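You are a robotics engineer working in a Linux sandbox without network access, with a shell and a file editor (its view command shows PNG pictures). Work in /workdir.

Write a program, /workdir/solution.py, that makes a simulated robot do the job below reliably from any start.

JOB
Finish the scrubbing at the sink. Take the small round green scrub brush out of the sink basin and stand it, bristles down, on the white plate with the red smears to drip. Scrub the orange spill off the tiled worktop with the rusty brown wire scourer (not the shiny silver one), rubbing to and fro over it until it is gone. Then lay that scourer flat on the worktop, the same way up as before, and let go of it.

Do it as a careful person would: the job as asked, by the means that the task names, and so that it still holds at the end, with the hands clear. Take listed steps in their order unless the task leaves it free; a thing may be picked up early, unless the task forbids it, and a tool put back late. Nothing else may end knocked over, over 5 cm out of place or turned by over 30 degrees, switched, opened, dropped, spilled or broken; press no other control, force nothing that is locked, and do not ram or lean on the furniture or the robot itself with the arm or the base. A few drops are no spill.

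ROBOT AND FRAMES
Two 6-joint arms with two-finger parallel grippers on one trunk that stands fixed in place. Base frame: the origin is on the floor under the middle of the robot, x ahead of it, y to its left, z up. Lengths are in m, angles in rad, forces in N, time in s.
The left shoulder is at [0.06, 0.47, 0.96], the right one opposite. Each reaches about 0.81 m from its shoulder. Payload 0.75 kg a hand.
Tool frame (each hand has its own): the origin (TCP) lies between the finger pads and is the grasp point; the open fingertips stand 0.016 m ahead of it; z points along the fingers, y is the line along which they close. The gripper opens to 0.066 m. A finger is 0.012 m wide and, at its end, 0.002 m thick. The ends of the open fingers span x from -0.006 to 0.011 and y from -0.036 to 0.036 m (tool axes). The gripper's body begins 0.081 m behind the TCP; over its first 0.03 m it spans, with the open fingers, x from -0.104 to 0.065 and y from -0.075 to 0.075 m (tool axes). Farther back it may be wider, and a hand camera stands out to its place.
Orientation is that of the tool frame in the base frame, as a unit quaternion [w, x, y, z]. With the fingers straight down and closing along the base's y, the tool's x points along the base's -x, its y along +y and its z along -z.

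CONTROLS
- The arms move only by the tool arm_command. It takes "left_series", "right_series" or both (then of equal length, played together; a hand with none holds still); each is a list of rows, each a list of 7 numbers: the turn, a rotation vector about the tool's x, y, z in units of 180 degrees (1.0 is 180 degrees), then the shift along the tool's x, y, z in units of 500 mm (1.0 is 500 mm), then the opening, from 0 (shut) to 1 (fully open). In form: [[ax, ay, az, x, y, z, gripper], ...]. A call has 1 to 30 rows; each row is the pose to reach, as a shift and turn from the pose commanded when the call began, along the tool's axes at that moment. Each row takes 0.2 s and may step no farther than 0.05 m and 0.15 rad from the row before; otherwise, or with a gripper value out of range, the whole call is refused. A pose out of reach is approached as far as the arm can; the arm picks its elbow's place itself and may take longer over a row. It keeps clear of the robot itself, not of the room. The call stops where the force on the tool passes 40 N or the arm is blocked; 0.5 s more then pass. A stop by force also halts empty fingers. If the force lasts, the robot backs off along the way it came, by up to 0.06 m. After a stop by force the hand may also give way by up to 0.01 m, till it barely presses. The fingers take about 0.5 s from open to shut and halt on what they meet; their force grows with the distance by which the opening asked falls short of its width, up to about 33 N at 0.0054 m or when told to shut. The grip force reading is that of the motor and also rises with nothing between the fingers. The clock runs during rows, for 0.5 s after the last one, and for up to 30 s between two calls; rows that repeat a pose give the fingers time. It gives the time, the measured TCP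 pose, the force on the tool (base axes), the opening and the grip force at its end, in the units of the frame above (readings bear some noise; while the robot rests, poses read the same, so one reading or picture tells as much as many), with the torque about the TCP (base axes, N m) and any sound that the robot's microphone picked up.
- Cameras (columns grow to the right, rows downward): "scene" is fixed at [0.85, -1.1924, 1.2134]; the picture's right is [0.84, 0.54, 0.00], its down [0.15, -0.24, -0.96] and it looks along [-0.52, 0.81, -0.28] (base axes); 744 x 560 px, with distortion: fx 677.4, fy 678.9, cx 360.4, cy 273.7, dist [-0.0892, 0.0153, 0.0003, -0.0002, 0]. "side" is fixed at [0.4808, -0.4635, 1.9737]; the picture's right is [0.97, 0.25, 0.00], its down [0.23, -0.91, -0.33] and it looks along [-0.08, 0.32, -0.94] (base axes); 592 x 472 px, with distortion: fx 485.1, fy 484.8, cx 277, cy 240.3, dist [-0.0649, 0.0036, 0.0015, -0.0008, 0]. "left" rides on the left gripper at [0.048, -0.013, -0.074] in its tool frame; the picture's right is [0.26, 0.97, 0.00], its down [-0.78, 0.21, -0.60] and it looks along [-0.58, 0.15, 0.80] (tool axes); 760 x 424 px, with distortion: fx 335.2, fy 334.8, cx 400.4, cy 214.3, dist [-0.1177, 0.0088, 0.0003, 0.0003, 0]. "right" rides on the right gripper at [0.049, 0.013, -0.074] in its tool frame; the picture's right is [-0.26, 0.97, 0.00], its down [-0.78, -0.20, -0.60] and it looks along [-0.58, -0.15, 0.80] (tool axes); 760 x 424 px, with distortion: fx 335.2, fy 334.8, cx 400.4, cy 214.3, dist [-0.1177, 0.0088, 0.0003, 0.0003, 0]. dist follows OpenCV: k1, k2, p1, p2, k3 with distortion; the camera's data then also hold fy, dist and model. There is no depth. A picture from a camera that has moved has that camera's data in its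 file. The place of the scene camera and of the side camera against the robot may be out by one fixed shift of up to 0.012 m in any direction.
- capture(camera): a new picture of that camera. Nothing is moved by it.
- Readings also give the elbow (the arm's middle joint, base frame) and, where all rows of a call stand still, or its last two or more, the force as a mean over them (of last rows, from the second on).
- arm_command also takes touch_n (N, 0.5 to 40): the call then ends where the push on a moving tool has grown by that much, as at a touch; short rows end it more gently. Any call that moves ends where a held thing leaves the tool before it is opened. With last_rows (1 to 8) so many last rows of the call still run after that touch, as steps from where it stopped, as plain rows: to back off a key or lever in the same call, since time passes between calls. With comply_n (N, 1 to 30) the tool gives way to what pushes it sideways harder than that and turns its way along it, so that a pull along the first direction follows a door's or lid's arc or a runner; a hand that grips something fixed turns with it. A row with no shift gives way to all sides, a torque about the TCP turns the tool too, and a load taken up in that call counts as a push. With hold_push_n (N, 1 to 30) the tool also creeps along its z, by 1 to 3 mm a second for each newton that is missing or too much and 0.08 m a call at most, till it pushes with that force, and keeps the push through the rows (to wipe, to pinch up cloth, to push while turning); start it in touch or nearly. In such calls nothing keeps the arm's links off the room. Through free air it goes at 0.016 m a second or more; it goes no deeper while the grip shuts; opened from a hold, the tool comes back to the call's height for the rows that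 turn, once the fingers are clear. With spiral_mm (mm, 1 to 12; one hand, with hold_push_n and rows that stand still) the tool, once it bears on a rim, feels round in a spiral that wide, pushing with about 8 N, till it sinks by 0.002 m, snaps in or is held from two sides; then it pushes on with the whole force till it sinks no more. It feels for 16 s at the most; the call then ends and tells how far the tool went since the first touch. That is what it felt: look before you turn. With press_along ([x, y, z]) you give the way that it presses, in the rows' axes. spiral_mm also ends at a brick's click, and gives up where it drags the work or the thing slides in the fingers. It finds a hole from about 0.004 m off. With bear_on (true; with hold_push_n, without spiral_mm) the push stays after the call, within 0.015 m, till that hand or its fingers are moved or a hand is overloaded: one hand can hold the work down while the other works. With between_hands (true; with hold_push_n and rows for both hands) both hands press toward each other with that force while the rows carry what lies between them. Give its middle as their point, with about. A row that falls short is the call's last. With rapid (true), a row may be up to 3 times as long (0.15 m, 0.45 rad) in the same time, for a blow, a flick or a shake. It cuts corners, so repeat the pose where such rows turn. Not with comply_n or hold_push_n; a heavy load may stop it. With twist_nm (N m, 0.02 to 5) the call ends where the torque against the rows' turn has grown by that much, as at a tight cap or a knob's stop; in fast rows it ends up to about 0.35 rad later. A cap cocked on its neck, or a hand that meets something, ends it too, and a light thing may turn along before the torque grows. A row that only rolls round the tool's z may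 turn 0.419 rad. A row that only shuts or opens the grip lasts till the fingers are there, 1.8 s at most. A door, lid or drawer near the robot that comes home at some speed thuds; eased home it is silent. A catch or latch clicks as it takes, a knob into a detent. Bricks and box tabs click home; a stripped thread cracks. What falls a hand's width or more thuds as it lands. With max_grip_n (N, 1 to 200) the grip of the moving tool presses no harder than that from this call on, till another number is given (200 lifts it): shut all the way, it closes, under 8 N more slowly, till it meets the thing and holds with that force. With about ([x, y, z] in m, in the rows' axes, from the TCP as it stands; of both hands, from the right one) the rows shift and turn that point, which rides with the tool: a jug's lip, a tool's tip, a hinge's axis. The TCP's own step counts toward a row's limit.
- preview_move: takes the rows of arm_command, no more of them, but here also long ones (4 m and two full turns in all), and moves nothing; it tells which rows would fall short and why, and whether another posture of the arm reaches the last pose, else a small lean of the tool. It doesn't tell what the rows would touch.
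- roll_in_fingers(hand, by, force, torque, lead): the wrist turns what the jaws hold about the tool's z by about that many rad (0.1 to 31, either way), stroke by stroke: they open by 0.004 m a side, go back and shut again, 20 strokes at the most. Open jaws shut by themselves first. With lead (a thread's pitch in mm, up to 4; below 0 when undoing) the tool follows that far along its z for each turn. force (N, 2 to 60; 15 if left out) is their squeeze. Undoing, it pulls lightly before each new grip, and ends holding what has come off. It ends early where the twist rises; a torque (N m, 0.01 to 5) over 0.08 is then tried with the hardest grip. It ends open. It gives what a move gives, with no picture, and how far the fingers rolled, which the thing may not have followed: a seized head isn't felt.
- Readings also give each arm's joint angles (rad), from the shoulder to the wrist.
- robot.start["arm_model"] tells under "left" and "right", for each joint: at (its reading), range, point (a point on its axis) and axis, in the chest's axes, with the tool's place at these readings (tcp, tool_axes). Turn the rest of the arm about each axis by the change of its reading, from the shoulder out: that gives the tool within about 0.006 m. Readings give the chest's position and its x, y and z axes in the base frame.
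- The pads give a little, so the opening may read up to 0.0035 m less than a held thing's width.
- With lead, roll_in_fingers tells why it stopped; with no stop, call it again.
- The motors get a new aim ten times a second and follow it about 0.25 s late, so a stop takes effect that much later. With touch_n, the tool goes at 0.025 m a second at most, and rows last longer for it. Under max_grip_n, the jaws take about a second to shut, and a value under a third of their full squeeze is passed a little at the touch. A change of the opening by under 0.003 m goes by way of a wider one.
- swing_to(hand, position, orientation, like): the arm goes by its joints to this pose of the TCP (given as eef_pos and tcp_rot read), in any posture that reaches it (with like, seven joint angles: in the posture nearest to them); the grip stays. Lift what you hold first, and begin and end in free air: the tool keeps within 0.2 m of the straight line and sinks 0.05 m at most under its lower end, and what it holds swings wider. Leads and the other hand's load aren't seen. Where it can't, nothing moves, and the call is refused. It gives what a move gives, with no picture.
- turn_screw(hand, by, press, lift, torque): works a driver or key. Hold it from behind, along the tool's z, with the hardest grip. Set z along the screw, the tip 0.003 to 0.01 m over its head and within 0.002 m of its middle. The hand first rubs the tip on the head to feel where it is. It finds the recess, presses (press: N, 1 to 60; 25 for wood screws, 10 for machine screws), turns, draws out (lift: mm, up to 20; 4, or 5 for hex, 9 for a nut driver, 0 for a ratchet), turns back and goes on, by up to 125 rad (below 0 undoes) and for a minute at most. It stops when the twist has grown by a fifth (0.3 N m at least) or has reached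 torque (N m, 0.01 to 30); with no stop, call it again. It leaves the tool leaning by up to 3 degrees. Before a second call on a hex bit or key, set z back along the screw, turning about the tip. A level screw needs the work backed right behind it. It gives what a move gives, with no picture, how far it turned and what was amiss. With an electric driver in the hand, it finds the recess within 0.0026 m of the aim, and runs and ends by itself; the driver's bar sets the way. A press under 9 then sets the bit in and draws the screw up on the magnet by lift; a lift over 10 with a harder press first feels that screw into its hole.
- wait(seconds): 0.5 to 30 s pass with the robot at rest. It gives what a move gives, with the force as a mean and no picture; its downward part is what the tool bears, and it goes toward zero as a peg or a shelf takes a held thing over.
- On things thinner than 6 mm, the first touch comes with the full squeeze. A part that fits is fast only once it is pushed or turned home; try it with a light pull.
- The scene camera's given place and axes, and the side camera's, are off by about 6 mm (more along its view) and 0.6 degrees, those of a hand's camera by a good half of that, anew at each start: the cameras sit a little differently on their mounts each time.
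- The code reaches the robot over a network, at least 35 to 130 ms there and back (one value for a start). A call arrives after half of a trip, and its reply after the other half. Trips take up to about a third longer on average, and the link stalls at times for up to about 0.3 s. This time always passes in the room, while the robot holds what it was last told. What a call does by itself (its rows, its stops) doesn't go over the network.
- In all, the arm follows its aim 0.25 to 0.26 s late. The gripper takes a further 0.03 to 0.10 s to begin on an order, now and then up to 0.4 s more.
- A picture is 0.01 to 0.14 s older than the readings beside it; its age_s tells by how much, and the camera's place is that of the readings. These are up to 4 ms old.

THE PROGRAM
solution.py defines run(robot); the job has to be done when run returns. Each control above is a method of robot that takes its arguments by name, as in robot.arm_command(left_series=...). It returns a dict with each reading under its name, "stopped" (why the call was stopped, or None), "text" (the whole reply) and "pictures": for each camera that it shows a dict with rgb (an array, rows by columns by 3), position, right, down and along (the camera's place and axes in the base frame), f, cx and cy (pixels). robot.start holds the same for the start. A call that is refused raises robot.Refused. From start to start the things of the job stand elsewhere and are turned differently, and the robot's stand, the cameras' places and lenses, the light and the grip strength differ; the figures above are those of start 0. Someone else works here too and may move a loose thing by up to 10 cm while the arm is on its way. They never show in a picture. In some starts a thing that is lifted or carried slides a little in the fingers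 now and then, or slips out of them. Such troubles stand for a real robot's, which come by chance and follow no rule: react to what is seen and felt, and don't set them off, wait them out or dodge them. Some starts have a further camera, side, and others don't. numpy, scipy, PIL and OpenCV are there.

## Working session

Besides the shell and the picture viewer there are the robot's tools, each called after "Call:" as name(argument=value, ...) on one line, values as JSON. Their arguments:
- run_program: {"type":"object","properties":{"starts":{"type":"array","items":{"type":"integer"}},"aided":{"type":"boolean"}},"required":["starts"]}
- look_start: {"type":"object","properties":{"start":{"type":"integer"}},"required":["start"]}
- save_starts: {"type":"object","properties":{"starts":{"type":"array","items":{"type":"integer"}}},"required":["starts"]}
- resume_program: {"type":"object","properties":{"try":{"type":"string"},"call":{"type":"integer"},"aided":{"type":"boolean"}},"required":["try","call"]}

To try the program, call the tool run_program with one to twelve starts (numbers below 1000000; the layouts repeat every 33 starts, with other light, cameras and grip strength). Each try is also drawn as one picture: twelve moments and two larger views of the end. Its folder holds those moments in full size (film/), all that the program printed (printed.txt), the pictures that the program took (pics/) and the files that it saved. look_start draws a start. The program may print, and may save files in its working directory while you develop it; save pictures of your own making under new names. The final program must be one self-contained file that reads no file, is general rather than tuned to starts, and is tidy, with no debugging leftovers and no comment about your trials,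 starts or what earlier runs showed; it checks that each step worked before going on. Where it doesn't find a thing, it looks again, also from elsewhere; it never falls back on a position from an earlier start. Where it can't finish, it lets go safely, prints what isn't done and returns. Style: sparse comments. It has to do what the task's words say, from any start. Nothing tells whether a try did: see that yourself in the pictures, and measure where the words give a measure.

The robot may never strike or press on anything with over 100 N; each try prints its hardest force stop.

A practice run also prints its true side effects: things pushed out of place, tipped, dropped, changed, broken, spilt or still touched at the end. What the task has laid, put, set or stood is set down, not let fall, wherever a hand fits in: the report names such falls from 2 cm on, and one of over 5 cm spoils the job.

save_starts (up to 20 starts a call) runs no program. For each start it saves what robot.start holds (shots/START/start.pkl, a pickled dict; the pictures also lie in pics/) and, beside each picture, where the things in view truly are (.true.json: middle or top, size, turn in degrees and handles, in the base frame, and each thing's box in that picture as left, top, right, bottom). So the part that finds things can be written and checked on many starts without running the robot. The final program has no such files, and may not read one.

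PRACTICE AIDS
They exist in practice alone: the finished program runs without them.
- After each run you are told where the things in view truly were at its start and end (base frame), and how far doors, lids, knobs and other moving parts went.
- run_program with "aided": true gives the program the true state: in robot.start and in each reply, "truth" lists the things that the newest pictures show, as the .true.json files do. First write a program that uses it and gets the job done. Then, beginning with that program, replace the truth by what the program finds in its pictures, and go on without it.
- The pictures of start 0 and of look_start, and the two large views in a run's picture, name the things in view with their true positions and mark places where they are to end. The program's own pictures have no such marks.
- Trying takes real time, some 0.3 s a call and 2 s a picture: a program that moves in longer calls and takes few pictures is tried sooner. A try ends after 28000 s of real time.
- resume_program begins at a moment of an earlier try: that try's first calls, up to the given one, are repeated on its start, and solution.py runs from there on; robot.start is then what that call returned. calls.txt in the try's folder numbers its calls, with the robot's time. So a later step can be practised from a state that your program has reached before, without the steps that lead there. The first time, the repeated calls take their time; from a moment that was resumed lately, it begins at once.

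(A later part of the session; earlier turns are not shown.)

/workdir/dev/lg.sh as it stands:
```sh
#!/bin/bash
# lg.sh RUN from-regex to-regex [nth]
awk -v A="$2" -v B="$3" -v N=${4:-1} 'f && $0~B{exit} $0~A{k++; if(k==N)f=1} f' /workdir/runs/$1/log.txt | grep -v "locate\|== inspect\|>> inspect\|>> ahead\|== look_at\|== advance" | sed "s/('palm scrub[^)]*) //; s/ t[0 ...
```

```bash
cd /workdir; cat dev/dbg.py; cat dev/v.py dev/pn.py
```

```text
import time as _time, traceback as _tb
_LOG = []
def _log(*a):
    _LOG.append(' '.join(str(x) for x in a))
    with open('log.txt', 'a') as f: f.write(_LOG[-1] + '\n')
def _fmt(x):
    if isinstance(x, np.ndarray):
        if x.shape == (3, 3):
            y, l, t = np.degrees(Rotation.from_matrix(x @ FINGERS_DOWN).as_euler('ZXY')); return f'<y{y:.0f} t{-t:.0f} l{l:.0f}>'
        return str(np.round(x, 4).tolist()) if x.size < 8 else f'arr{x.shape}'
    if isinstance(x, (float, np.floating)): return f'{x:.4g}'
    if isinstance(x, (tuple, list)): return '(' + ', '.join(_fmt(i) for i in x[:5]) + ')'
    if isinstance(x, Arm): return x.side
    if type(x).__name__ in ('Brush', 'Scourer'): return type(x).__name__ + '{' + ' '.join(k + '=' + _fmt(v) for k, v in vars(x).items() if k not in ('foot',)) + '}'
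    if x is None or isinstance(x, (int, str, bool, np.bool_)): return str(x)
    return type(x).__name__
def _trace(owner, name, enter=False):
    f = owner[name] if isinstance(owner, dict) else getattr(owner, name)
    def g(*a, **k):
        if enter: _log('>>', name, *[_fmt(x) for x in a[1:]])
        try: r = f(*a, **k)
        except Failed as e:
            _log('!!', name, e); raise
        if r is not None or not enter: _log('   ==', name, _fmt(r))
        return r
    if isinstance(owner, dict): owner[name] = g
    else: setattr(owner, name, g)
class _Proxy:
    def __init__(s, r):
        s.r = r; s.start = dict(r.start); s.Refused = r.Refused; s.n = 0
        if s.start['time'] > 0:
            s.start.setdefault('arm_model', {'left': {'point': [[0.06, 0.47, -0.048], [0.06, 0.47, 0.0]]}, 'right': {'point': [[0.06, -0.47, -0.0481], [0.06, -0.47, 0.0]]}})
            s.start['pictures'] = {c: r.capture(camera=c)['pictures'][c] for c in ('left', 'right', 'scene')}
    def __getattr__(s, name):
        def call(**k):
            s.n += 1
            if s.n > 900: raise RuntimeError('too many calls')
            try: r = getattr(s.r, name)(**k)
            except s.Refused as e:
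                _log('!! refused', name, e); raise
            if name == 'swing_to': _log(f'#{s.n} swing', k['position'], r[k['hand'] + '_eef_pos'], r['stopped'])
            if 'out of reach' in r.get('text', ''): _log('   --', [l[50:200] for l in r['text'].split('\n') if 'out of reach' in l])
            if name == 'capture':
                _log(f'#{s.n} pic', k['camera'], *[(t['name'][:10], t['centre'], t.get('yaw'), t.get('tilt')) for t in r.get('truth') or [] if 'palm' in t['name'] or 'rusty' in t['name']])
            return r
        return call
_play = Arm.play
def _lplay(a, poses, then=None):
    o = {} if then is None else {'then': then}
    why = _play(a, poses, then); r = a.reading; h = a.side
    _log(f'#{a.robot.n} {h[0]} n{len(poses)} t{r["time"]}', r[h + '_eef_pos'], _fmt(a.axes), 'lag', ((a.position - poses[-1][0]) * 1000).round(1).tolist(), 'F', r[h + '_force'], 'w', r[h + '_grip_width'], r[h + '_finger_force'], o or '', (why or '')[:200])
    return why
Arm.play = _lplay
_rv = Spill.review
def _review(s, *a):
    r = _rv(s, *a); _log('   == residue', s.dirty.sum(), 'hidden', (s.dirty & ~r).sum(), _fmt(s.cells.mean(0) - s.middle) if s.dirty.any() else ''); return r
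Spill.review = _review
for _n in ('find_brush', 'plan_brush_grip', 'find_scourer', 'plan_meeting', 'plan_push', 'sight_scourer', 'plan_aside'):
    if _n in globals(): _trace(globals(), _n)
_trace(WhiteEdge, 'locate')
_si = Spill.__init__
def _sp(s, *a):
    _si(s, *a); _log('   == spill', _fmt(s.middle), 'contrast %.2f' % s.contrast, len(s.cells), s.whole)
Spill.__init__ = _sp
for _c in [c for c in list(globals().values()) if isinstance(c, type) and c.__name__ in ('Job', 'Kitchen', 'BrushJob', 'ScrubJob')]:
    for _n, _f in list(vars(_c).items()):
        if callable(_f) and not _n.startswith('_') and _n not in ('room', 'other', 'fixed_views', 'nearer', 'distance', 'hints', 'check_hold', 'make_way', 'watch', 'skim', 'take_to', 'back_off', 'hover', 'look_out', 'course', 'peek', 'rise', 'floor_under', 'glimpses'): _trace(_c, _n, True)
_run = run
def run(robot):
    t0 = _time.time()
    try: _run(_Proxy(robot))
    except Exception:
        _log(_tb.format_exc()); print(_tb.format_exc()[-500:] if "Failed" not in _tb.format_exc()[-150:] else "")
    print('real %.0f s;' % (_time.time() - t0), 'failures:', sorted({l.split(' ', 2)[2] for l in _LOG if l.startswith('!!')}))
import sys,glob
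from common import *
fs=[f for n in sys.argv[3:] for f in sorted(glob.glob(f'/workdir/runs/{n}*.png')+glob.glob(f'/workdir/runs/{n}*.jpg'))]
mont([cv2.imread(f)[...,::-1] for f in fs],int(sys.argv[1]),'/workdir/dev/m1.jpg',float(sys.argv[2]),[f.split('start')[1].split('/')[0]+':'+os.path.basename(f)[:-4] for f in fs])
"""picture files of log call numbers: pn.py RUN n..."""
import sys,glob,os,re
d='/workdir/runs/'+sys.argv[1]
pics=sorted([f for f in glob.glob(d+'/pics/*.png') if not os.path.basename(f).startswith('000')],key=lambda f:int(os.path.basename(f).split('_')[0]))
ns=[l.split()[0][1:] for l in open(d+'/log.txt') if re.match(r'#\d+ pic',l)]
print(*[pics[ns.index(n)][14:-4] for n in sys.argv[2:]])
```

```bash
cd /workdir; dev/lg.sh 070_start131 ">> lay" ">> set_stop" 2
```

```text
>> lay
#127 r n1 [.348 -.0074 .9276] y-41 t-0 lag [1.0 .8 5.3] Fz 8.3 w .0362 10.1 
#128 r n1 [.3484 -.0079 .9274] y-41 t0 lag [1.4 .3 5.1] Fz .0 {'then': 1.0} 
#129 r n5 [.3508 -.0072 .9336] y-41 t-26 lag [3.8 1.0 11.3] Fz 7.4 
#130 l n5 [.3351 .0545 .9905] y-41 t54 lag [-3.7 4.0 4.9] Fz 1.2 
#131 l n1 [.3357 .0526 .9907] y-41 t55 lag [-3.1 2.1 5.1] Fz -.4 w .0221 .0 {'then': .33} 
>> lower_tips [.3845 .0106 .973] .026
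#132 l n2 [.3741 .0206 .9708] y-41 t55 lag [-2.4 3.0 4.2] Fz 3.9 w .0221 .0 {'then': .33} 
#133 l n1 [.3763 .016 .9643] y-42 t55 lag [-2.6 1.4 7.0] Fz 4.5 w .0218 .1 
#134 l n3 [.3777 .0092 .9517] y-42 t56 lag [-1.2 -5.4 17.1] Fz 6.3 w .0214 .0 
#135 l n2 [.3781 .0103 .9392] y-42 t56 lag [-.8 -4.3 14.8] Fz 6.1 w .0218 .1 
#136 r n7 [.3727 -.031 .9914] y-41 t-26 lag [-.5 .1 -2.9] Fz -8.1 
#137 r n1 [.3828 -.0403 1.0218] y-41 t-25 lag [-.2 -.6 .5] Fz -9.7 
#138 l n5 [.3649 .0264 .9793] y-41 t55 lag [1.1 -1.4 4.9] Fz -5.6 w .0221 .1 
#139 l n3 [.3198 .0649 1.0101] y-41 t55 lag [1.2 -2.3 5.7] Fz -3.3 {'then': 1.0} 
>> is_between_fingers | right S[.288 -.006 .938]) fNone
 == is_between_fingers False
 == let_go [.347 -.0082 .9267]
>> seek ([.347 -.0082 .9267])
>> look_at right [.347 -.0082] .32
>> park left
#141 l n15 [.3083 .4681 1.0773] y-0 t1 lag [-1.6 -1.8 -2.7] Fz -7.8 
#142 r n20 [.2769 -.0753 1.1327] y58 t0 lag [-1.0 -2.3 .9] Fz -17.1 | right S[.288 -.006 .938]) f[.3 -.0039]
 == seek [.3 -.0039]
>> grip [.3 -.0039]
>> fetch [.3 -.0039]
 == plan_meeting ([.3452 -.0152] -1.139)
 == plan_push (right 2.897 [-.9702 .2424 .0])
>> herd right [.3 -.0039] [.3452 -.0152 .9205] 2.897 [-.9702 .2424 .0]
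#144 r n19 [.2914 -.0031 .986] y165 t-0 lag [1.1 -1.6 3.0] Fz -5.5 | right S[.288 -.006 .938]) f[.2669 -.0041]
!! herd the scourer has been moved
!! fetch the scourer has been moved
!! grip the scourer has been moved
>> seek ([.3 -.0039])
>> look_at right [.3 -.0039] .32
#146 r n19 [.2373 -.0735 1.1326] y63 t0 lag [1.0 .5 .8] Fz 9.1 | right S[.288 -.006 .938]) f[.2997 -.0008]
 == seek [.2997 -.0008]
>> grip [.2997 -.0008]
>> fetch [.2997 -.0008]
 == plan_meeting ([.3552 -.0052] -.7147)
 == plan_push (right 3.061 [-.9968 .0801 .0])
>> herd right [.2997 -.0008] [.3552 -.0052 .9205] 3.061 [-.9968 .0801 .0]
#148 r n19 [.2872 -.0009 .9849] y175 t-0 lag [-2.5 -.9 1.9] Fz -2.5 | right S[.288 -.006 .938]) f[.2702 -.0055]
>> land right [.2254 -.0019] y175 t-0
#150 r n5 [.23 .0005 .9598] y176 t-0 lag [2.1 1.4 -1.3] Fz 2.5 
#151 r n1 [.2258 -.0017 .9627] y176 t0 lag [2.5 1.6 -1.6] Fz 2.0 
#152 r n3 [.2235 -.0029 .939] y175 t0 lag [.6 .6 5.1] Fz 7.5 
#153 r n1 [.2258 -.0012 .9304] y175 t-0 lag [.4 .7 6.6] Fz 6.0 
#154 r n1 [.2266 -.0015 .9294] y175 t-0 lag [1.2 .4 5.6] Fz 4.7 w .0499 .1 {'then': .75} 
#155 r n9 [.3186 -.0029 .9245] y175 t-0 lag [-.7 -.6 .7] Fz -4.1 w .0499 .1 
#156 r n1 [.3191 -.0028 .9245] y175 t-0 lag [-.2 -.5 .7] Fz -2.1 {'then': 1.0} 
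#157 r n6 [.31 -.0025 .9905] y175 t-0 lag [.6 -1.0 -3.3] Fz -8.7 
#158 r n4 [.3436 -.0065 .9853] y175 t-0 lag [-1.7 -2.1 2.3] Fz -8.4 | right S[.297 -.007 .938]) f[.2982 -.0036]
 == plan_meeting ([.3452 -.0152] -1.139)
 == plan_push (right 2.899 [-.9708 .24 .0])
>> herd right [.2982 -.0036] [.3452 -.0152 .9205] 2.899 [-.9708 .24 .0]
#160 r n5 [.2886 -.0035 .9845] y166 t-0 lag [.1 -2.3 1.5] Fz -8.7 | right S[.297 -.006 .938]) f[.2818 -.0055]
>> land right [.2381 .0053] y166 t-0
#162 r n4 [.24 .0079 .9596] y166 t-0 lag [2.0 .3 -1.9] Fz 4.2 
#163 r n2 [.2375 .0053 .9338] y166 t0 lag [1.4 .4 -.4] Fz 2.0 
#164 r n1 [.238 .0059 .9278] y166 t-0 lag [-.1 .6 4.0] Fz 5.3 
#165 r n1 [.2381 .0057 .9275] y166 t-0 lag [.0 .4 3.7] Fz 5.7 w .0499 .0 {'then': .75} 
#166 r n7 [.3083 -.0075 .9257] y166 t-0 lag [-2.0 -.9 1.9] Fz -1.7 w .0493 .1 
#167 r n1 [.3086 -.0074 .9253] y166 t-0 lag [-1.7 -.8 1.5] Fz -2.2 {'then': 1.0} 
#168 r n6 [.3006 -.0049 .9892] y166 t-0 lag [.0 -.7 -4.6] Fz -7.6 
#169 r n3 [.3344 -.0125 .9856] y166 t-0 lag [-1.1 .3 2.6] Fz -5.3 | right S[.387 -.024 .921]) fNone
!! fetch the scourer is no longer where it was
!! grip the scourer is no longer where it was
>> seek ([.2997 -.0008])
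>> look_at right [.2997 -.0008] .32
#171 r n19 [.2369 -.0701 1.1286] y63 t-1 lag [.7 1.0 -3.2] Fz -9.5 | right S[.387 -.024 .921]) f[.3926 -.0279]
 == seek [.3926 -.0279]
>> grip [.3926 -.0279]
>> fetch [.3926 -.0279]
 == plan_meeting ([.3652 -.0252] -.7182)
 == plan_push (right .6034 [.8234 .5675 .0])
>> herd right [.3926 -.0279] [.3652 -.0252 .9205] .6034 [.8234 .5675 .0]
#173 r n9 [.399 -.0233 .9866] y35 t6 lag [-1.8 -1.1 3.6] Fz -9.2 | right S[.387 -.024 .921]) f[.3889 -.0282]
>> land right [.426 -.0027] y35 t8
#175 r n3 [.4258 -.0015 .9606] y35 t8 lag [-1.4 .8 1.5] Fz -7.5 
#176 r n2 [.4265 -.0021 .9255] y35 t8 lag [-.8 1.3 -5.3] Fz 3.5 
#177 r n1 [.4262 -.0026 .9253] y35 t8 lag [-1.1 .8 -1.5] Fz -7.6 stopped in row 1 (right hand): the force on the tool p
#178 r n1 [.4268 -.0017 .9261] y35 t8 lag [.8 1.0 -.7] Fz 3.7 
#179 r n1 [.4267 -.0018 .9266] y35 t9 lag [.7 .9 -.2] Fz 3.6 w .0499 .0 {'then': .75} 
#180 r n3 [.3963 -.0044 .9261] y34 t4 lag [1.4 .4 -.7] Fz -3.2 w .049 .5 
#181 r n1 [.3962 -.0044 .9263] y34 t4 lag [1.3 .4 -.5] Fz 1.3 {'then': 1.0} 
#182 r n6 [.3918 -.0135 .9853] y35 t3 lag [-.1 .3 -3.9] Fz -4.3 
#183 r n2 [.3741 -.0188 .9847] y35 t2 lag [.6 .8 1.7] Fz 7.8 | right S[.363 -.022 .921]) f[.365 -.0271]
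 == plan_meeting ([.3652 -.0252] -.7182)
>> herd right [.365 -.0271] [.3652 -.0252 .9205] -.7182 [.753 -.658 .0]
#185 r n15 [.3722 -.0336 .9859] y-41 t-0 lag [-.3 .1 2.9] Fz 7.5 | right S[.363 -.022 .921]) f[.3637 -.0277]
>> land right [.3976 -.0573] y-41 t-0
#187 r n3 [.3981 -.0555 .9629] y-41 t0 lag [.2 2.0 2.8] Fz 5.4 
#188 r n2 [.3972 -.0567 .9334] y-42 t-0 lag [-.2 2.6 .9] Fz 3.0 
#189 r n2 [.3973 -.0566 .929] y-41 t-0 lag [-.1 2.7 3.7] Fz -1.7 
#190 r n1 [.3979 -.057 .9258] y-41 t0 lag [.5 2.3 5.5] Fz 4.0 
#191 r n1 [.398 -.0571 .9219] y-41 t-0 lag [.6 2.2 5.6] Fz 8.5 
#192 r n1 [.398 -.0571 .922] y-41 t-0 lag [.6 2.2 9.7] Fz 10.7 
#193 r n1 [.398 -.0572 .9222] y-41 t0 lag [.6 2.1 13.9] Fz 16.4 
#194 r n1 [.3972 -.0577 .9269] y-41 t-0 lag [-.4 -.4 3.2] Fz -7.2 
#195 r n1 [.3973 -.0574 .9284] y-41 t-0 lag [-.3 -.1 4.7] Fz -1.7 w .0499 .1 {'then': .75} 
#196 r n2 [.388 -.0488 .9315] y-41 t-0 lag [.9 -.7 7.8] Fz -4.4 w .0499 .2 
#197 r n1 [.3881 -.0487 .9316] y-41 t-0 lag [1.0 -.6 7.9] Fz -1.6 {'then': 1.0} 
 == fetch -.7182
#198 r n3 [.3887 -.0458 .9317] y-41 t-17 lag [1.6 2.3 8.0] Fz 1.0 
#199 r n1 [.3882 -.0456 .9308] y-41 t-17 lag [1.1 2.5 10.3] Fz 6.3 
#200 r n1 [.3884 -.0456 .9287] y-41 t-17 lag [1.3 2.5 10.7] Fz 6.1 
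```

```bash
cd /workdir; dev/lg.sh 070_start131 ">> set_stop" ">> lay" 2; cd dev; ls ../runs/070_start131/film; python3 pn.py 070_start131 140 143 145
```

```text
>> set_stop -.7182 | right S[.367 -.023 .92]) f[.3664 -.0248] A.03724
#106 l n17 [.2926 .0423 .972] y-41 t55 lag [-2.1 3.6 3.9] Fz 1.9 | left S[.367 -.023 .92])
 == sight_scourer [.3888 .0046]
>> lower_tips [.3474 .0408] .016
#108 l n2 [.3363 .0503 .9615] y-41 t55 lag [-3.1 2.5 4.9] Fz 3.6 w .0221 .1 {'then': .33} 
#109 l n1 [.3405 .0477 .9541] y-42 t55 lag [-1.9 2.4 7.5] Fz 3.1 w .0221 .1 
#110 l n3 [.3432 .0432 .9354] y-42 t55 lag [.8 -2.1 11.3] Fz 3.9 w .0221 .1 
#111 l n1 [.3428 .0429 .932] y-42 t55 lag [.4 -2.4 11.8] Fz 4.1 w .0221 .1 | right S[.367 -.023 .92]) f[.3665 -.0248] A.03709
#113 r n14 [.3811 -.0371 .9262] y-41 t-18 lag [-1.6 2.3 1.8] Fz 4.1 w .0653 .0 | right S[.354 -.015 .92]) f[.3526 -.0179] A.03123
#115 r n14 [.3697 -.0267 .9262] y-41 t-18 lag [.6 .8 .5] Fz 2.6 w .0656 .1 | right S[.343 -.008 .92]) f[.3413 -.0115] A.02859
#117 r n14 [.3574 -.0159 .9264] y-40 t-18 lag [1.8 -.2 -.6] Fz 3.2 | right S[.34 -.004 .921]) f[.3402 -.0107] A.01348
#119 r n13 [.347 -.0082 .9267] y-40 t-18 lag [1.0 -.9 -1.4] Fz 3.8 | right S[.339 -.004 .921]) f[.3403 -.0137] A-.001415
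#121 r n1 [.3476 -.0091 .9264] y-41 t-17 lag [1.6 -1.8 -1.7] Fz .4 w .0362 13.2 {'then': .52} 
#122 l n3 [.3255 .0589 .927] y-42 t55 lag [1.9 -2.9 6.8] Fz -4.2 w .0221 .1 
#123 l n4 [.3017 .0798 .9674] y-42 t55 lag [.7 -1.7 7.2] Fz -3.4 {'then': 1.0} 
#124 r n3 [.3459 -.0078 .9294] y-41 t-0 lag [-.1 -.5 1.3] Fz -5.4 w .0368 11.8 | right S[.34 .0 .927]) f[.353 -.0171] A-.01451 | right S[.34 .0 .927])
>> let_go
00_0s.png
01_24s.png
02_49s.png
03_81s.png
04_106s.png
05_134s.png
06_169s.png
07_210s.png
08_261s.png
09_361s.png
10_451s.png
11_545s.png
070_start131/pics/166_right 070_start131/pics/170_right 070_start131/pics/172_right
```

```bash
cd /workdir/dev; python3 v.py 3 0.6 $(python3 pn.py 070_start131 107 118 120 125 140 143)
```

```text
(no output)
```

View /workdir/dev/m1.jpg

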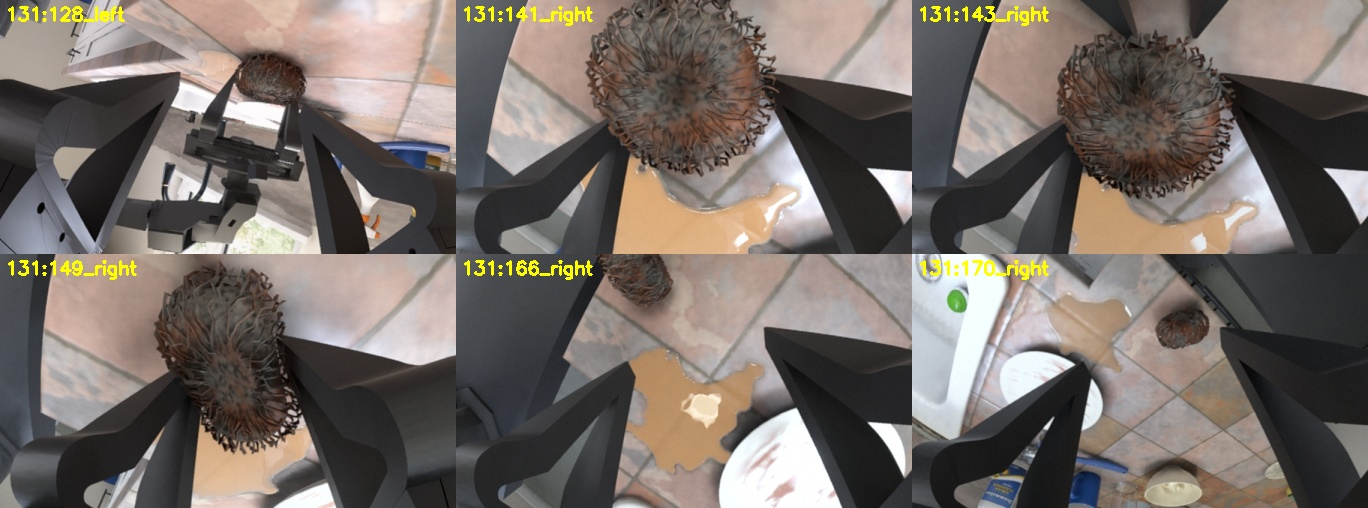

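```bash
cd /workdir/dev; cat ss.py; cat ../src/32_scourer.py; python3 ss.py 070 | cut -c1-150
```

```text
"""seat before/after closing, lead, squeeze range"""
import re,glob,sys,numpy as np
pat=re.compile(r'#\d+ ([lr]) n(\d+) t\S+ (\[.*?\]) <y(\S+) .*?lag (\[.*?\]) F (\[.*?\]) w (\S+) (\S+)')
for d in [d for n in sys.argv[1:] for d in sorted(glob.glob(f'/workdir/runs/{n}*'))]:
    L=open(d+'/log.txt').read().split('\n')
    for i,l in enumerate(L):
        if l.startswith('>> advance'):
            j=next(k for k in range(i,len(L)) if L[k].startswith(('>> scrub','>> let_go')))
            A=[float(x.split()[-1])*1e3 for x in L[i:j] if '== ahead' in x]
            mv=[pat.match(x) for x in L[i:j] if pat.match(x)]
            h=mv[0].group(1)
            lead=max(np.hypot(*eval(m.group(5))[:2]) for m in mv if m.group(1)==h)
            e=next((k for k in range(j,len(L)) if L[k].startswith('>> let_go')),len(L))
            sq=[float(m.group(8)) for m in map(pat.match,L[j:e]) if m and m.group(1)==h]
            print(d[14:].replace('_start',':'),h,'A',*['%.0f'%a for a in A],'| lead %.0f'%lead, '| sq %.1f..%.1f last %.1f n%d'%(min(sq),max(sq),sq[-1],len(sq)) if sq else '')
def ring_mean(values, weights, inner, outer):
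    """Weighted mean over a ring round each cell, and the share of the ring that has weight."""
    steps = np.arange(-int(outer), int(outer) + 1)
    radius = np.hypot(*np.meshgrid(steps, steps))
    kernel = ((radius >= inner) & (radius <= outer)).astype(np.float32)
    total, share = (cv2.filter2D(np.float32(image), -1, kernel / kernel.sum(), borderType=cv2.BORDER_CONSTANT)
                    for image in (values * weights, weights))
    return total / np.maximum(share, 0.05), share


class Wire:
    """Where a picture shows dark, wiry, rust-coloured discs of the scourer's size."""

    CELL = 0.003

    def __init__(self, view, points):
        colour, self.shade = logs(view), np.log(view.rgb.mean(-1) + 25)
        self.grain = np.clip(blur(np.abs(blur(self.shade, 0.7) - blur(self.shade, 2.2)), 2) / 0.025 - 0.5, 0, 1)
        self.clear = ~morph(view.hidden, cv2.MORPH_DILATE, 4)
        seen = view.sample(self.clear, points) > 0.99
        shade, grain, redness = (
            view.sample(image, points) for image in (self.shade, self.grain, colour[..., 0] - colour[..., 2]))
        (self.dark, share), (wiry, _), (rust, _) = (
            ring_mean(layer, seen, 0.012 / self.CELL, 0.033 / self.CELL) for layer in (shade, grain, redness))
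        (glow, around), (rough, _) = (
            ring_mean(layer, seen, 0.046 / self.CELL, 0.06 / self.CELL) for layer in (np.exp(2 * shade), grain))
        self.light = np.log(np.maximum(glow, 1)) / 2
        self.score = (wiry - 0.7 * rough) * np.clip((rust - 0.08) / 0.14, 0, 1) * (share > 0.6) * (around > 0.3)


def find_scourer(view, guess, reach, z=SCOURER_Z, least=0.45):
    """Its middle, seen lying flat from above, or None."""
    points = grid(guess, reach + 0.05, Wire.CELL, z)
    wire = Wire(view, points)
    score = wire.score * np.clip((wire.light - wire.dark) / 0.45, 0, 1.3) * (apart(points, guess) < reach)
    best = np.unravel_index(np.argmax(score), score.shape)
    if score[best] < least:
        return None
    body = np.minimum(wire.grain, np.clip((wire.light[best] - blur(wire.shade, 1.5)) / 0.3, 0, 1))
    return centre_scourer(view, np.where(wire.clear, body, np.nan), points[best])


def sight_scourer(view, guess):
    """The guess, moved sideways to where a low camera sees the scourer, or None."""
    sight = unit(guess - view.position)
    across = unit(np.cross(UP, sight))
    upward = np.cross(sight, across) * np.hypot(sight[2], 0.5 * np.hypot(*sight[:2]))
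    offsets = grid([0, 0], 0.1, Wire.CELL, 0)
    score = Wire(view, guess + offsets @ [across, upward, sight]).score * (np.abs(offsets).max(-1) < 0.05)
    if score.max() < 0.3:
        return None
    return guess + across * offsets[score > 0.9 * score.max(), 0].mean()


def centre_scourer(view, wire, middle):
    """Refine its middle from where the wire ends along each spoke."""
    spokes, radii = heading(np.linspace(0, 2 * np.pi, 60, endpoint=False)), np.arange(0.026, 0.056, 0.0005)
    for _ in range(2):
        profile = view.sample(wire + 1, middle + np.c_[spokes, np.zeros(60)][:, None] * radii[:, None]) - 1
        blind = ~(profile >= 0)
        ends = np.cumsum(np.where(blind, 0, profile - 0.5), axis=1).argmax(1)
        usable = ~(blind & (radii < radii[ends, None] + 0.003)).any(1)
        if usable.sum() < 25:
            break
        slant = (middle - view.position)[:2] / (view.position - middle)[2]
        expected = np.hypot(SCOURER_RADIUS, 0.02 * (spokes @ slant))
        fit = least_squares(lambda s: np.r_[(expected + s[2] + spokes @ s[:2] - radii[ends])[usable], s[2]],
                            np.zeros(3), loss='cauchy', f_scale=0.0015)
        middle = middle + [fit.x[0], fit.x[1], 0]
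    return middle
```

```bash
cd /workdir/dev; cat > ts.py <<'E'
"""true seat (bias from the first free picture) at end of advance and after closing, and true height against the TCP"""
import re,glob,sys,numpy as np
from scipy.spatial.transform import Rotation as R
pat=re.compile(r'#\d+ ([lr]) n(\d+) t\S+ (\[.*?\]) <y(\S+) t(\S+) ')
for d in [d for n in sys.argv[1:] for d in sorted(glob.glob(f'/workdir/runs/{n}*'))]:
    L=open(d+'/log.txt').read().split('\n')
    try: names=[l.split()[0] for l in open(d+'/cases.txt') if '(' in l]
    except: names=[]
    pose={}; rec=None; k=0
    for l in L:
        m=pat.match(l)
        if m: pose[m[1]]=(np.array(eval(m[3])),np.radians(float(m[4])),np.radians(float(m[5])))
        if l.startswith('>> set_stop'): rec=[]; yaw=float(l.split()[-1]); u=np.array([np.cos(yaw),np.sin(yaw),0])
        if rec is None: continue
        m=re.match(r"#\d+ pic (.).*'worn rusty', (\[.*?\])",l)
        if m: S=np.array(eval(m[2])); h=m[1]
        if '== ahead' in l: rec.append((float(l.split()[-1])*1e3,(pose[h][0]-S)@u*1e3,(S[2]-pose[h][0][2])*1e3))
        if l.startswith(('>> let_go','>> scrub')):
            r=np.array(rec); b=np.median((r[:,0]-r[:,1])[:3]); 
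            print(d[14:].replace('_start',':'),h,names[k] if names else '','meas %.0f %.0f'%tuple(r[-2:,0]),'true %.0f %.0f'%tuple(r[-2:,1]+b),'dz',*['%.0f'%z for z in r[[0,-2,-1],2]]); k+=1; rec=None
E
python3 ts.py 070 | sort -k3,3
```

```text
070:120 r anchor meas -1 -9 true -9 0 dz -2 -1 -7
070:120 r anchor meas -9 -17 true -17 -7 dz -2 -3 -5
070:129 r anchor meas -2 -7 true -3 2 dz -4 1 -7
070:129 r anchor meas -4 -9 true -8 1 dz -4 -0 -8
070:130 r anchor meas -2 -6 true -1 7 dz -5 4 -0
070:130 r anchor meas -2 -9 true 1 1 dz -4 7 -0
070:131 r anchor meas -1 -7 true 5 8 dz -8 -3 -1
070:131 r anchor meas -4 -12 true 4 6 dz -9 -4 -0
070:132 r anchor meas -1 -17 true 5 -4 dz -4 4 3
070:132 r anchor meas -4 -12 true 0 2 dz -6 5 5
070:134 r anchor meas -2 -10 true 2 4 dz -2 5 4
070:134 r anchor meas -5 -15 true -3 -1 dz -1 6 5
070:120 r both meas -1 -9 true 4 4 dz -1 -0 -7
070:120 r both meas -7 -17 true -2 -3 dz -2 -0 -5
070:129 r both meas -4 -9 true -3 -3 dz -5 -3 -10
070:129 r both meas -5 -11 true -1 4 dz -3 4 -2
070:130 r both meas -3 -6 true 3 6 dz -8 1 -6
070:130 r both meas -4 -4 true -1 -0 dz -6 -5 -9
070:131 r both meas -1 -15 true 5 6 dz -7 -6 -2
070:131 r both meas -3 -33 true 7 8 dz -5 -5 -1
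070:132 r both meas -3 -3 true 2 4 dz -6 -4 -4
070:132 r both meas -8 -17 true -4 -4 dz -5 -3 -4
070:134 r both meas -1 -5 true 2 3 dz -2 -2 -5
070:134 r both meas -2 -7 true 2 1 dz -1 -2 -4
070:120 r tilt meas -2 -9 true 2 3 dz -2 1 -4
070:120 r tilt meas -8 -19 true -3 -6 dz -2 -1 -6
070:129 r tilt meas -1 -3 true 7 5 dz -3 11 9
070:129 r tilt meas -2 -6 true -0 -1 dz -4 -3 -9
070:130 r tilt meas -2 -7 true -0 -1 dz -4 -4 -6
070:130 r tilt meas -7 -19 true -4 -6 dz -5 -3 -4
070:131 r tilt meas -2 -37 true 10 12 dz -8 -5 -3
070:132 r tilt meas -2 -2 true 2 2 dz -3 -4 -6
070:132 r tilt meas -7 -12 true -2 -2 dz -5 -5 -4
070:134 r tilt meas -5 -13 true -1 0 dz -0 1 1
070:134 r tilt meas -7 -9 true -3 -4 dz -1 -1 -4
070:120 r yaw meas -2 -2 true 2 4 dz -2 -3 -14
070:120 r yaw meas -4 -17 true -1 -2 dz -4 0 -5
070:129 r yaw meas -14 -26 true -13 -13 dz -5 1 -6
070:130 r yaw meas -2 -12 true 0 -1 dz -4 -4 -5
070:130 r yaw meas -4 -10 true -3 -6 dz -4 -5 -9
070:131 r yaw meas -4 -29 true 5 6 dz -7 -6 -4
070:132 r yaw meas -1 3 true 3 7 dz -6 -5 -4
070:132 r yaw meas -11 -23 true -7 -9 dz -6 -5 -5
070:134 r yaw meas -1 -31 true 3 3 dz -2 2 -2
070:134 r yaw meas -5 -7 true -1 1 dz -3 -2 -5
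```

```bash
cd /workdir; dev/lg.sh 070_start129 ">> set_stop" "Traceback" 7
```

```text
>> set_stop -.8076 | right S[.369 -.01 .921]) f[.3659 -.0084] A.03219
#461 l n16 [.2985 .0648 .9724] y-46 t55 lag [-2.9 2.5 4.3] Fz 2.3 w .0657 .1 | left S[.369 -.01 .921])
 == sight_scourer [.3697 -.0046]
>> lower_tips [.3317 .0351] .016
#463 l n2 [.3246 .0446 .9631] y-46 t55 lag [.3 1.8 6.5] Fz 1.2 w .0214 .1 {'then': .33} 
#464 l n1 [.3259 .0415 .9555] y-46 t55 lag [2.0 .5 10.5] Fz 3.8 w .0214 .0 
#465 l n3 [.3272 .0385 .9311] y-46 t55 lag [3.3 -2.5 10.0] Fz 3.5 w .0214 .0 | right S[.37 -.01 .921]) f[.3673 -.0083] A.03134
#467 r n10 [.3815 -.021 .9279] y-47 t-17 lag [1.1 -1.9 -3.4] Fz -5.0 w .0658 .8 | right S[.368 -.001 .921]) f[.3652 .0005] A.02396
#469 r n1 [.3817 -.0205 .9286] y-47 t-17 lag [1.3 -1.4 -.3] Fz -3.3 w .0658 .1 
#470 r n1 [.3825 -.0194 .9272] y-47 t-17 lag [2.1 -.3 1.3] Fz 5.7 w .0658 .1 
#471 r n1 [.3824 -.0188 .9267] y-47 t-17 lag [2.0 .3 2.6] Fz 4.5 w .0658 .5 
#472 r n1 [.3825 -.0187 .9245] y-47 t-17 lag [2.1 .4 1.8] Fz 6.1 w .0658 .6 
#473 r n10 [.3702 -.0065 .9314] y-47 t-18 lag [2.3 -.4 8.4] Fz -5.3 w .0658 .0 | right S[.357 .008 .923]) f[.3545 .0096] A.01969
#475 r n1 [.3705 -.0061 .9266] y-47 t-17 lag [2.6 .0 8.8] Fz 6.9 w .0658 .2 
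#476 r n10 [.3593 .0032 .9156] y-47 t-17 lag [3.6 -3.5 -.8] Fz -1.7 | right S[.359 .016 .933]) f[.357 .0052] A.0001385
#478 r n8 [.3578 .0067 .9218] y-47 t-17 lag [4.2 -2.2 2.9] Fz -4.5 | right S[.356 .015 .933]) f[.3534 .0052] A-.0009002
#480 r n8 [.3565 .0084 .9233] y-47 t-17 lag [5.0 -2.7 1.9] Fz -4.4 | right S[.356 .014 .932]) f[.354 .0063] A-.002691
#482 r n1 [.3575 .0084 .9236] y-47 t-17 lag [6.0 -2.7 2.2] Fz 4.1 w .036 6.6 {'then': .52} 
#483 l n3 [.3089 .0565 .9254] y-46 t55 lag [2.2 -2.6 4.3] Fz -4.5 w .0214 .1 
#484 l n4 [.2884 .0788 .9686] y-46 t55 lag [2.5 -2.0 7.5] Fz -4.3 {'then': 1.0} 
#485 r n3 [.3522 .011 .9249] y-46 t-0 lag [.7 -.1 3.5] Fz .0 w .0353 3.9 
!! grip the scourer is not in the fingers
>> let_go
>> is_between_fingers | right S[.342 .016 .933]) f[.3552 -.013 .9249]
 == is_between_fingers True
>> lay
#487 r n1 [.3556 .0099 .9248] y-47 t-0 lag [-.9 1.5 5.4] Fz 4.8 w .0351 3.4 
#488 r n1 [.3567 .0088 .9206] y-47 t0 lag [.2 .4 1.2] Fz -2.7 {'then': 1.0} 
#489 r n5 [.3565 .0088 .9171] y-46 t-25 lag [.0 .4 -2.3] Fz 2.7 
#490 l n5 [.3145 .055 .9901] y-46 t55 lag [-1.2 4.2 4.5] Fz 1.8 
#491 l n1 [.3159 .0538 .9911] y-46 t55 lag [.2 3.0 5.5] Fz 3.6 w .0217 .0 {'then': .33} 
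>> lower_tips [.3577 .0069 .973] .026
#492 l n2 [.3514 .017 .9759] y-46 t55 lag [1.1 2.3 9.3] Fz 3.5 w .0214 .2 {'then': .33} 
#493 l n1 [.3519 .0139 .9666] y-46 t55 lag [2.8 1.6 14.4] Fz 8.8 w .0214 .0 
#494 l n1 [.3513 .0126 .9661] y-47 t55 lag [3.8 -.5 18.9] Fz 8.7 w .0214 .0 
#495 l n1 [.3514 .0139 .9639] y-46 t55 lag [4.9 -1.2 21.3] Fz 8.2 w .0214 .1 
#496 l n3 [.3538 .0165 .9394] y-46 t54 lag [7.3 1.4 19.1] Fz 10.9 w .0208 .0 
#497 r n7 [.3798 -.0159 .9871] y-46 t-26 lag [-.8 .8 -4.3] Fz -8.4 
#498 r n1 [.3885 -.0284 1.0182] y-46 t-26 lag [-.3 -1.4 .3] Fz -10.1 
#499 l n5 [.3339 .0284 .9761] y-47 t53 lag [1.2 -1.2 5.8] Fz -4.5 w .0217 .0 
#500 l n3 [.2925 .0718 1.0079] y-47 t54 lag [1.3 -1.1 7.6] Fz -2.2 w .0656 .0 {'then': 1.0} 
>> is_between_fingers | right S[.357 -.036 1.034]) f[.3506 -.0369 1.0182]
 == is_between_fingers True
#502 r n4 [.3595 .0085 .9219] y-47 t-26 lag [3.0 .1 2.5] Fz 5.2 
#503 l n5 [.319 .0489 .9957] y-46 t55 lag [.3 -1.6 10.1] Fz 4.8 w .0656 .0 
#504 l n1 [.3191 .0493 .9943] y-46 t55 lag [.4 -1.2 8.7] Fz 2.8 w .0216 .0 {'then': .33} 
>> lower_tips [.3607 .0066 .973] .022
#505 l n2 [.3522 .0158 .9728] y-46 t55 lag [-1.1 1.4 10.2] Fz 4.6 w .0215 .0 {'then': .33} 
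#506 l n2 [.3561 .0135 .9635] y-46 t55 lag [1.8 .6 16.2] Fz 9.0 w .0214 .0 
#507 l n1 [.3563 .0132 .9608] y-46 t55 lag [4.8 -.6 19.4] Fz 9.4 w .0214 .1 
#508 l n3 [.3579 .0138 .9397] y-46 t55 lag [6.4 .0 21.6] Fz 11.8 w .021 .1 
#509 l n1 [.3577 .0132 .9387] y-46 t55 lag [6.2 -.6 22.7] Fz 13.9 w .021 .2 
#510 r n7 [.3812 -.0169 .9847] y-46 t-26 lag [.6 -.2 -6.7] Fz -8.6 
#511 r n1 [.3909 -.0267 1.0161] y-46 t-25 lag [2.2 .4 -1.8] Fz -10.3 
#512 l n5 [.3384 .0265 .9708] y-47 t54 lag [.7 -1.7 4.8] Fz -5.0 w .0216 .0 
#513 l n3 [.2955 .0722 1.0008] y-47 t54 lag [-.7 .6 4.8] Fz -4.1 {'then': 1.0} 
>> is_between_fingers | right S[.357 -.035 1.028]) f[.3508 -.0296 1.0161]
 == is_between_fingers True
#515 r n4 [.3589 .0106 .9235] y-47 t-26 lag [2.4 2.2 4.1] Fz 6.2 
#516 l n4 [.3159 .0537 .9923] y-46 t55 lag [-2.2 1.1 6.7] Fz 5.1 
#517 l n1 [.3161 .0538 .9913] y-46 t55 lag [-2.0 1.2 5.7] Fz 4.6 w .0221 .1 {'then': .33} 
>> lower_tips [.3601 .0087 .973] .018
#518 l n2 [.351 .0221 .968] y-46 t55 lag [-1.7 5.6 9.4] Fz 7.3 w .0218 .0 {'then': .33} 
#519 l n2 [.3574 .0152 .961] y-46 t55 lag [3.1 4.4 16.9] Fz 8.3 w .0217 .1 
#520 l n1 [.3564 .0122 .9595] y-46 t56 lag [6.8 .1 22.8] Fz 11.9 w .0218 .0 
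#521 l n1 [.3526 .0153 .9525] y-46 t55 lag [6.7 -1.0 21.8] Fz 8.3 w .0217 .0 
#522 l n2 [.3549 .015 .9446] y-46 t55 lag [9.0 -1.3 32.8] Fz 17.8 w .0213 .1 
#523 l n2 [.3562 .0152 .9367] y-46 t56 lag [10.3 -1.1 35.9] Fz 20.2 w .0211 .0 
#524 l n1 [.3566 .0144 .9361] y-46 t56 lag [10.7 -1.9 38.5] Fz 21.2 w .0211 .2 
#525 r n7 [.3806 -.017 .9849] y-46 t-26 lag [.0 -.3 -6.5] Fz -8.4 
#526 r n1 [.3878 -.0258 1.0183] y-46 t-26 lag [-1.1 1.1 .3] Fz -10.0 
#527 l n5 [.3338 .0299 .9527] y-47 t52 lag [1.7 -.9 5.1] Fz -4.9 w .0221 .1 
#528 l n3 [.2931 .0707 .9854] y-47 t53 lag [2.5 -3.4 7.8] Fz -4.3 {'then': 1.0} 
>> is_between_fingers | right S[.356 -.044 1.013]) f[.3557 -.0386 1.0183]
 == is_between_fingers True
#530 r n4 [.3578 .0107 .926] y-46 t-26 lag [1.3 2.3 6.6] Fz 7.1 
!! lay the scourer sticks in the fingers
!! let_go the scourer sticks in the fingers
```

```bash
cd /workdir/dev; python3 v.py 3 0.6 $(python3 pn.py 070_start129 466 468 474 477 481 486 501 514 529)
```

```text
(no output)
```

View /workdir/dev/m1.jpg

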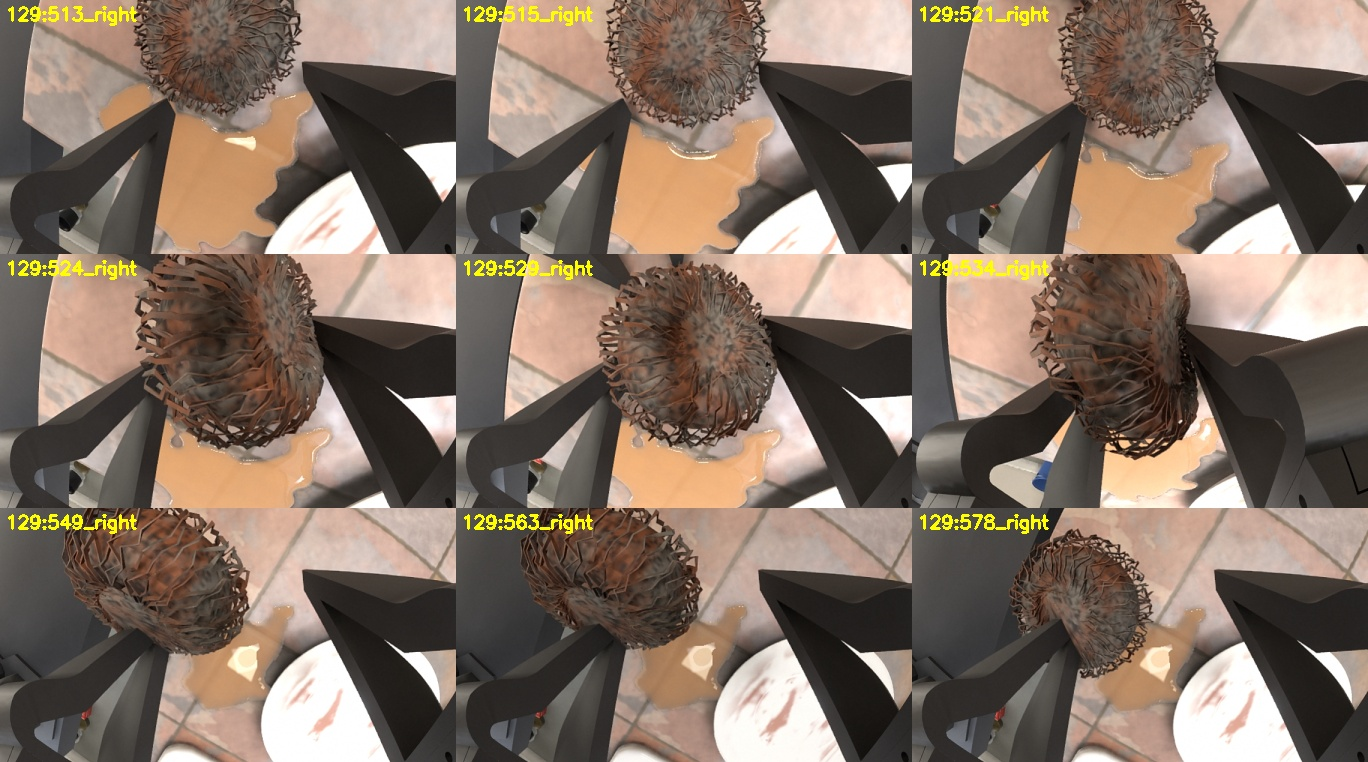

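```bash
cd /workdir/dev; cat > tr.py <<'E'
"""per run prefix: scourer height at end of advance; heights after lay"""
import re,glob,sys,numpy as np,collections
pat=re.compile(r'#\d+ ([lr]) n(\d+) t\S+ (\[.*?\]) <y(\S+) t(\S+) ')
H=collections.defaultdict(list); T=collections.defaultdict(list)
for d in sorted(glob.glob('/workdir/runs/0[3-9]*')):
    try: L=open(d+'/log.txt').read().split('\n')
    except: continue
    rec=None; S=None; lay=False
    for l in L:
        m=re.match(r"#\d+ pic (.).*'worn rusty', (\[.*?\])",l)
        if m: S=np.array(eval(m[2])); h=m[1]
        if l.startswith('>> set_stop'): rec=[]
        if l.startswith('>> lay'): lay=True
        if lay and '== seek' in l and S is not None: T[d[14:17]].append(round(S[2]*1e3-920.5)); lay=False
        if rec is None: continue
        if '== ahead' in l and S is not None: rec.append(S[2]); hh=h
        if "'then': 0.52" in l or l.startswith(('>> let_go','>> scrub')):
            if rec: H[d[14:17]].append(hh+'%.0f'%(rec[-1]*1e3-920.5))
            rec=None
for k in H: print(k,len(H[k]),' '.join(x for x in H[k] if float(x[1:])>2),'| laid',len(T[k]),[t for t in T[k] if abs(t)>2])
E
python3 tr.py
```

```text
032 9 r4 l4 | laid 8 []
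034 5  | laid 5 []
035 6  | laid 4 []
036 7  | laid 7 []
037 7  | laid 7 []
040 9 r12 r12 | laid 7 []
044 5  | laid 5 []
052 12  | laid 12 []
056 8  | laid 8 []
070 45 r4 r4 r4 r6 r12 r6 r6 r4 r4 r4 | laid 44 [18]
```

```bash
cd /workdir/dev; cat > tz.py <<'E'
"""per grip: scourer heights and TCP heights during advance"""
import re,glob,sys,numpy as np
pat=re.compile(r'#\d+ ([lr]) n(\d+) t\S+ (\[.*?\]) <y(\S+) t(\S+) ')
for d in [d for n in sys.argv[1:] for d in sorted(glob.glob(f'/workdir/runs/{n}*'))]:
    L=open(d+'/log.txt').read().split('\n')
    try: names=[l.split()[0] for l in open(d+'/cases.txt') if '(' in l]
    except: names=[]
    pose={}; rec=None; k=0
    for l in L:
        m=pat.match(l)
        if m: pose[m[1]]=np.array(eval(m[3]))
        if l.startswith('>> set_stop'): rec=[]; yaw=float(l.split()[-1]); v=np.array([-np.sin(yaw),np.cos(yaw),0])
        if rec is None: continue
        m=re.match(r"#\d+ pic (.).*'worn rusty', (\[.*?\])",l)
        if m: S=np.array(eval(m[2])); h=m[1]
        if '== find_scourer [' in l: f=np.array(eval(l.split('find_scourer ')[1]))
        if '== ahead' in l: rec.append((S[2]*1e3-920.5,pose[h][2]*1e3,(f-pose[h])@v*1e3))
        if l.startswith(('>> let_go','>> scrub')):
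            r=np.array(rec)
            print(d[14:].replace('_start',':'),h,names[k] if names else '','Sz',*['%.0f'%z for z in r[2:,0]],'| z',*['%.0f'%z for z in r[2:,1]-r[0,1]],'| lat',*['%.0f'%z for z in r[1:-1,2]]); k+=1; rec=None
E
python3 tz.py 070 | sort -k3,3 | sed 's/-0 /0 /g; s/070://'
```

```text
120 r anchor Sz 0 0 0 2 2 4 | z 1 1 1 1 1 9 | lat -6 -6 -6 -5 -3 -3
120 r anchor Sz 0 2 2 2 2 2 0 2 0 | z 2 2 2 2 2 2 2 2 3 | lat -5 -6 -5 -6 -4 -3 -2 -2 -1
129 r anchor Sz 0 0 0 0 2 2 0 | z -2 -2 -2 -2 -2 -2 5 | lat -7 -7 -8 -8 -6 -6 -6
129 r anchor Sz 0 2 2 2 2 0 | z -3 -3 -3 -3 -3 4 | lat -4 -4 -4 -3 -3 -2
130 r anchor Sz 2 2 4 4 4 4 | z -5 -5 -5 -5 -5 0 | lat -4 -4 -5 -4 -8 -3
130 r anchor Sz 2 4 4 6 4 | z -4 -4 -4 -4 1 | lat -5 -5 -6 -7 -4
131 r anchor Sz 0 0 2 2 2 2 | z -3 -3 -3 -3 -3 -7 | lat -3 -3 -3 -4 -4 -5
131 r anchor Sz 0 0 0 2 2 6 | z -2 -2 -2 -2 -2 0 | lat -1 -1 -1 -2 -3 -3
132 r anchor Sz 0 2 2 2 4 | z -8 -8 -8 -8 -7 | lat -6 -7 -7 -5 -4
132 r anchor Sz 0 2 2 2 2 2 | z -6 -6 -6 -6 -6 -5 | lat -2 -2 -3 -3 -2 -2
134 r anchor Sz 0 2 0 0 4 | z -7 -7 -7 -7 -3 | lat -4 -4 -4 -4 -4
134 r anchor Sz 0 2 2 2 6 | z -6 -6 -6 -6 -1 | lat -4 -4 -4 -1 -1
120 r both Sz 0 0 2 4 4 | z 4 3 2 3 9 | lat -4 -1 -2 -2 -1
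120 r both Sz 2 0 2 2 4 6 | z 6 2 1 1 2 8 | lat -5 -2 -3 -3 -3 -4
129 r both Sz 0 0 0 0 2 0 | z 7 1 0 1 1 7 | lat -2 -3 -3 -2 -2 -2
129 r both Sz 0 0 2 6 8 | z 6 4 2 -1 6 | lat -5 -2 -4 -3 -3
130 r both Sz 0 0 0 0 0 0 2 | z -9 5 0 -1 -1 -1 6 | lat 0 -3 -4 -5 -6 -6 -6
130 r both Sz 0 0 0 4 6 4 | z -11 -1 -4 -3 -4 2 | lat -2 -4 -5 -5 -5 -5
131 r both Sz 0 0 0 0 6 | z -1 -1 -1 0 2 | lat -1 -4 -7 -7 -9
131 r both Sz 0 0 0 2 2 8 | z 0 0 0 0 0 4 | lat -2 -8 -9 -7 -8 -8
132 r both Sz 0 0 0 -2 0 2 | z -3 2 1 1 -2 2 | lat -2 -6 -5 -4 -4 -4
132 r both Sz 0 4 2 2 2 2 0 | z -5 4 0 0 -1 -1 -1 | lat -1 -6 -6 -4 -5 -4 -4
134 r both Sz 0 0 0 0 0 2 | z -1 -1 -1 -1 0 3 | lat -3 0 0 1 1 2
134 r both Sz 0 0 0 0 4 | z 0 0 0 1 7 | lat -1 -1 -3 -3 -4
120 r tilt Sz 0 0 0 4 4 | z 9 -4 -3 2 7 | lat -4 -1 -2 -1 -4
120 r tilt Sz 0 0 2 6 2 2 | z 4 0 1 6 -1 4 | lat -5 -1 -2 -1 -1 -1
129 r tilt Sz 0 0 2 0 0 0 | z 12 -6 0 0 0 4 | lat -3 0 0 0 0 1
129 r tilt Sz 0 2 12 12 12 | z 4 7 -9 -2 -1 | lat -1 3 0 0 -4
130 r tilt Sz 0 0 0 0 2 | z 2 -1 -2 -1 4 | lat -1 -1 -1 -1 -3
130 r tilt Sz 0 0 0 0 0 2 | z 0 7 -2 -1 -2 2 | lat -1 0 -1 -2 -1 -1
131 r tilt Sz 0 0 4 4 6 | z -2 -3 0 1 1 | lat -3 -3 -4 -6 -8
132 r tilt Sz 0 6 4 0 0 2 4 | z -7 3 1 -2 -3 2 4 | lat -3 -3 -4 -4 -3 -3 -6
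132 r tilt Sz 0 2 2 0 2 0 | z -1 3 3 2 3 3 | lat -3 -3 -3 -3 -3 -3
134 r tilt Sz 0 0 -2 2 2 | z 6 4 -4 0 1 | lat -1 1 -1 0 1
134 r tilt Sz 0 0 0 0 0 0 -2 | z -3 -1 3 -2 4 -1 1 | lat -2 0 1 -2 0 -2 -2
120 r yaw Sz 0 0 0 0 0 2 | z 3 2 2 2 2 14 | lat -4 -3 -4 -4 -5 -5
120 r yaw Sz 2 0 2 4 2 4 | z 4 0 -1 0 -2 5 | lat -2 -2 -3 -3 -3 -2
129 r yaw Sz 2 0 0 0 0 0 2 | z 5 0 -1 1 0 -5 3 | lat 0 1 -2 -1 0 -1 -2
130 r yaw Sz 0 0 0 0 0 2 | z 6 3 1 2 1 9 | lat -2 -4 -1 -1 -1 -2
130 r yaw Sz 0 0 0 0 4 | z -3 6 1 0 5 | lat 1 -4 -3 -2 -1
131 r yaw Sz 0 0 0 2 2 10 | z -2 -2 -1 -1 0 5 | lat -1 -7 -8 -9 -8 -9
132 r yaw Sz 0 0 0 0 -2 | z -5 3 0 -1 -3 | lat -3 -7 -6 -6 -6
132 r yaw Sz 0 2 0 0 0 0 2 | z -5 2 -1 -1 -1 -1 2 | lat -4 -5 -6 -6 -5 -5 -3
134 r yaw Sz 0 0 0 0 0 2 | z -3 -1 0 -2 -1 3 | lat -4 -4 -2 -4 -3 -4
134 r yaw Sz 0 0 4 24 | z -4 2 -1 24 | lat 2 -1 -1 -2
```

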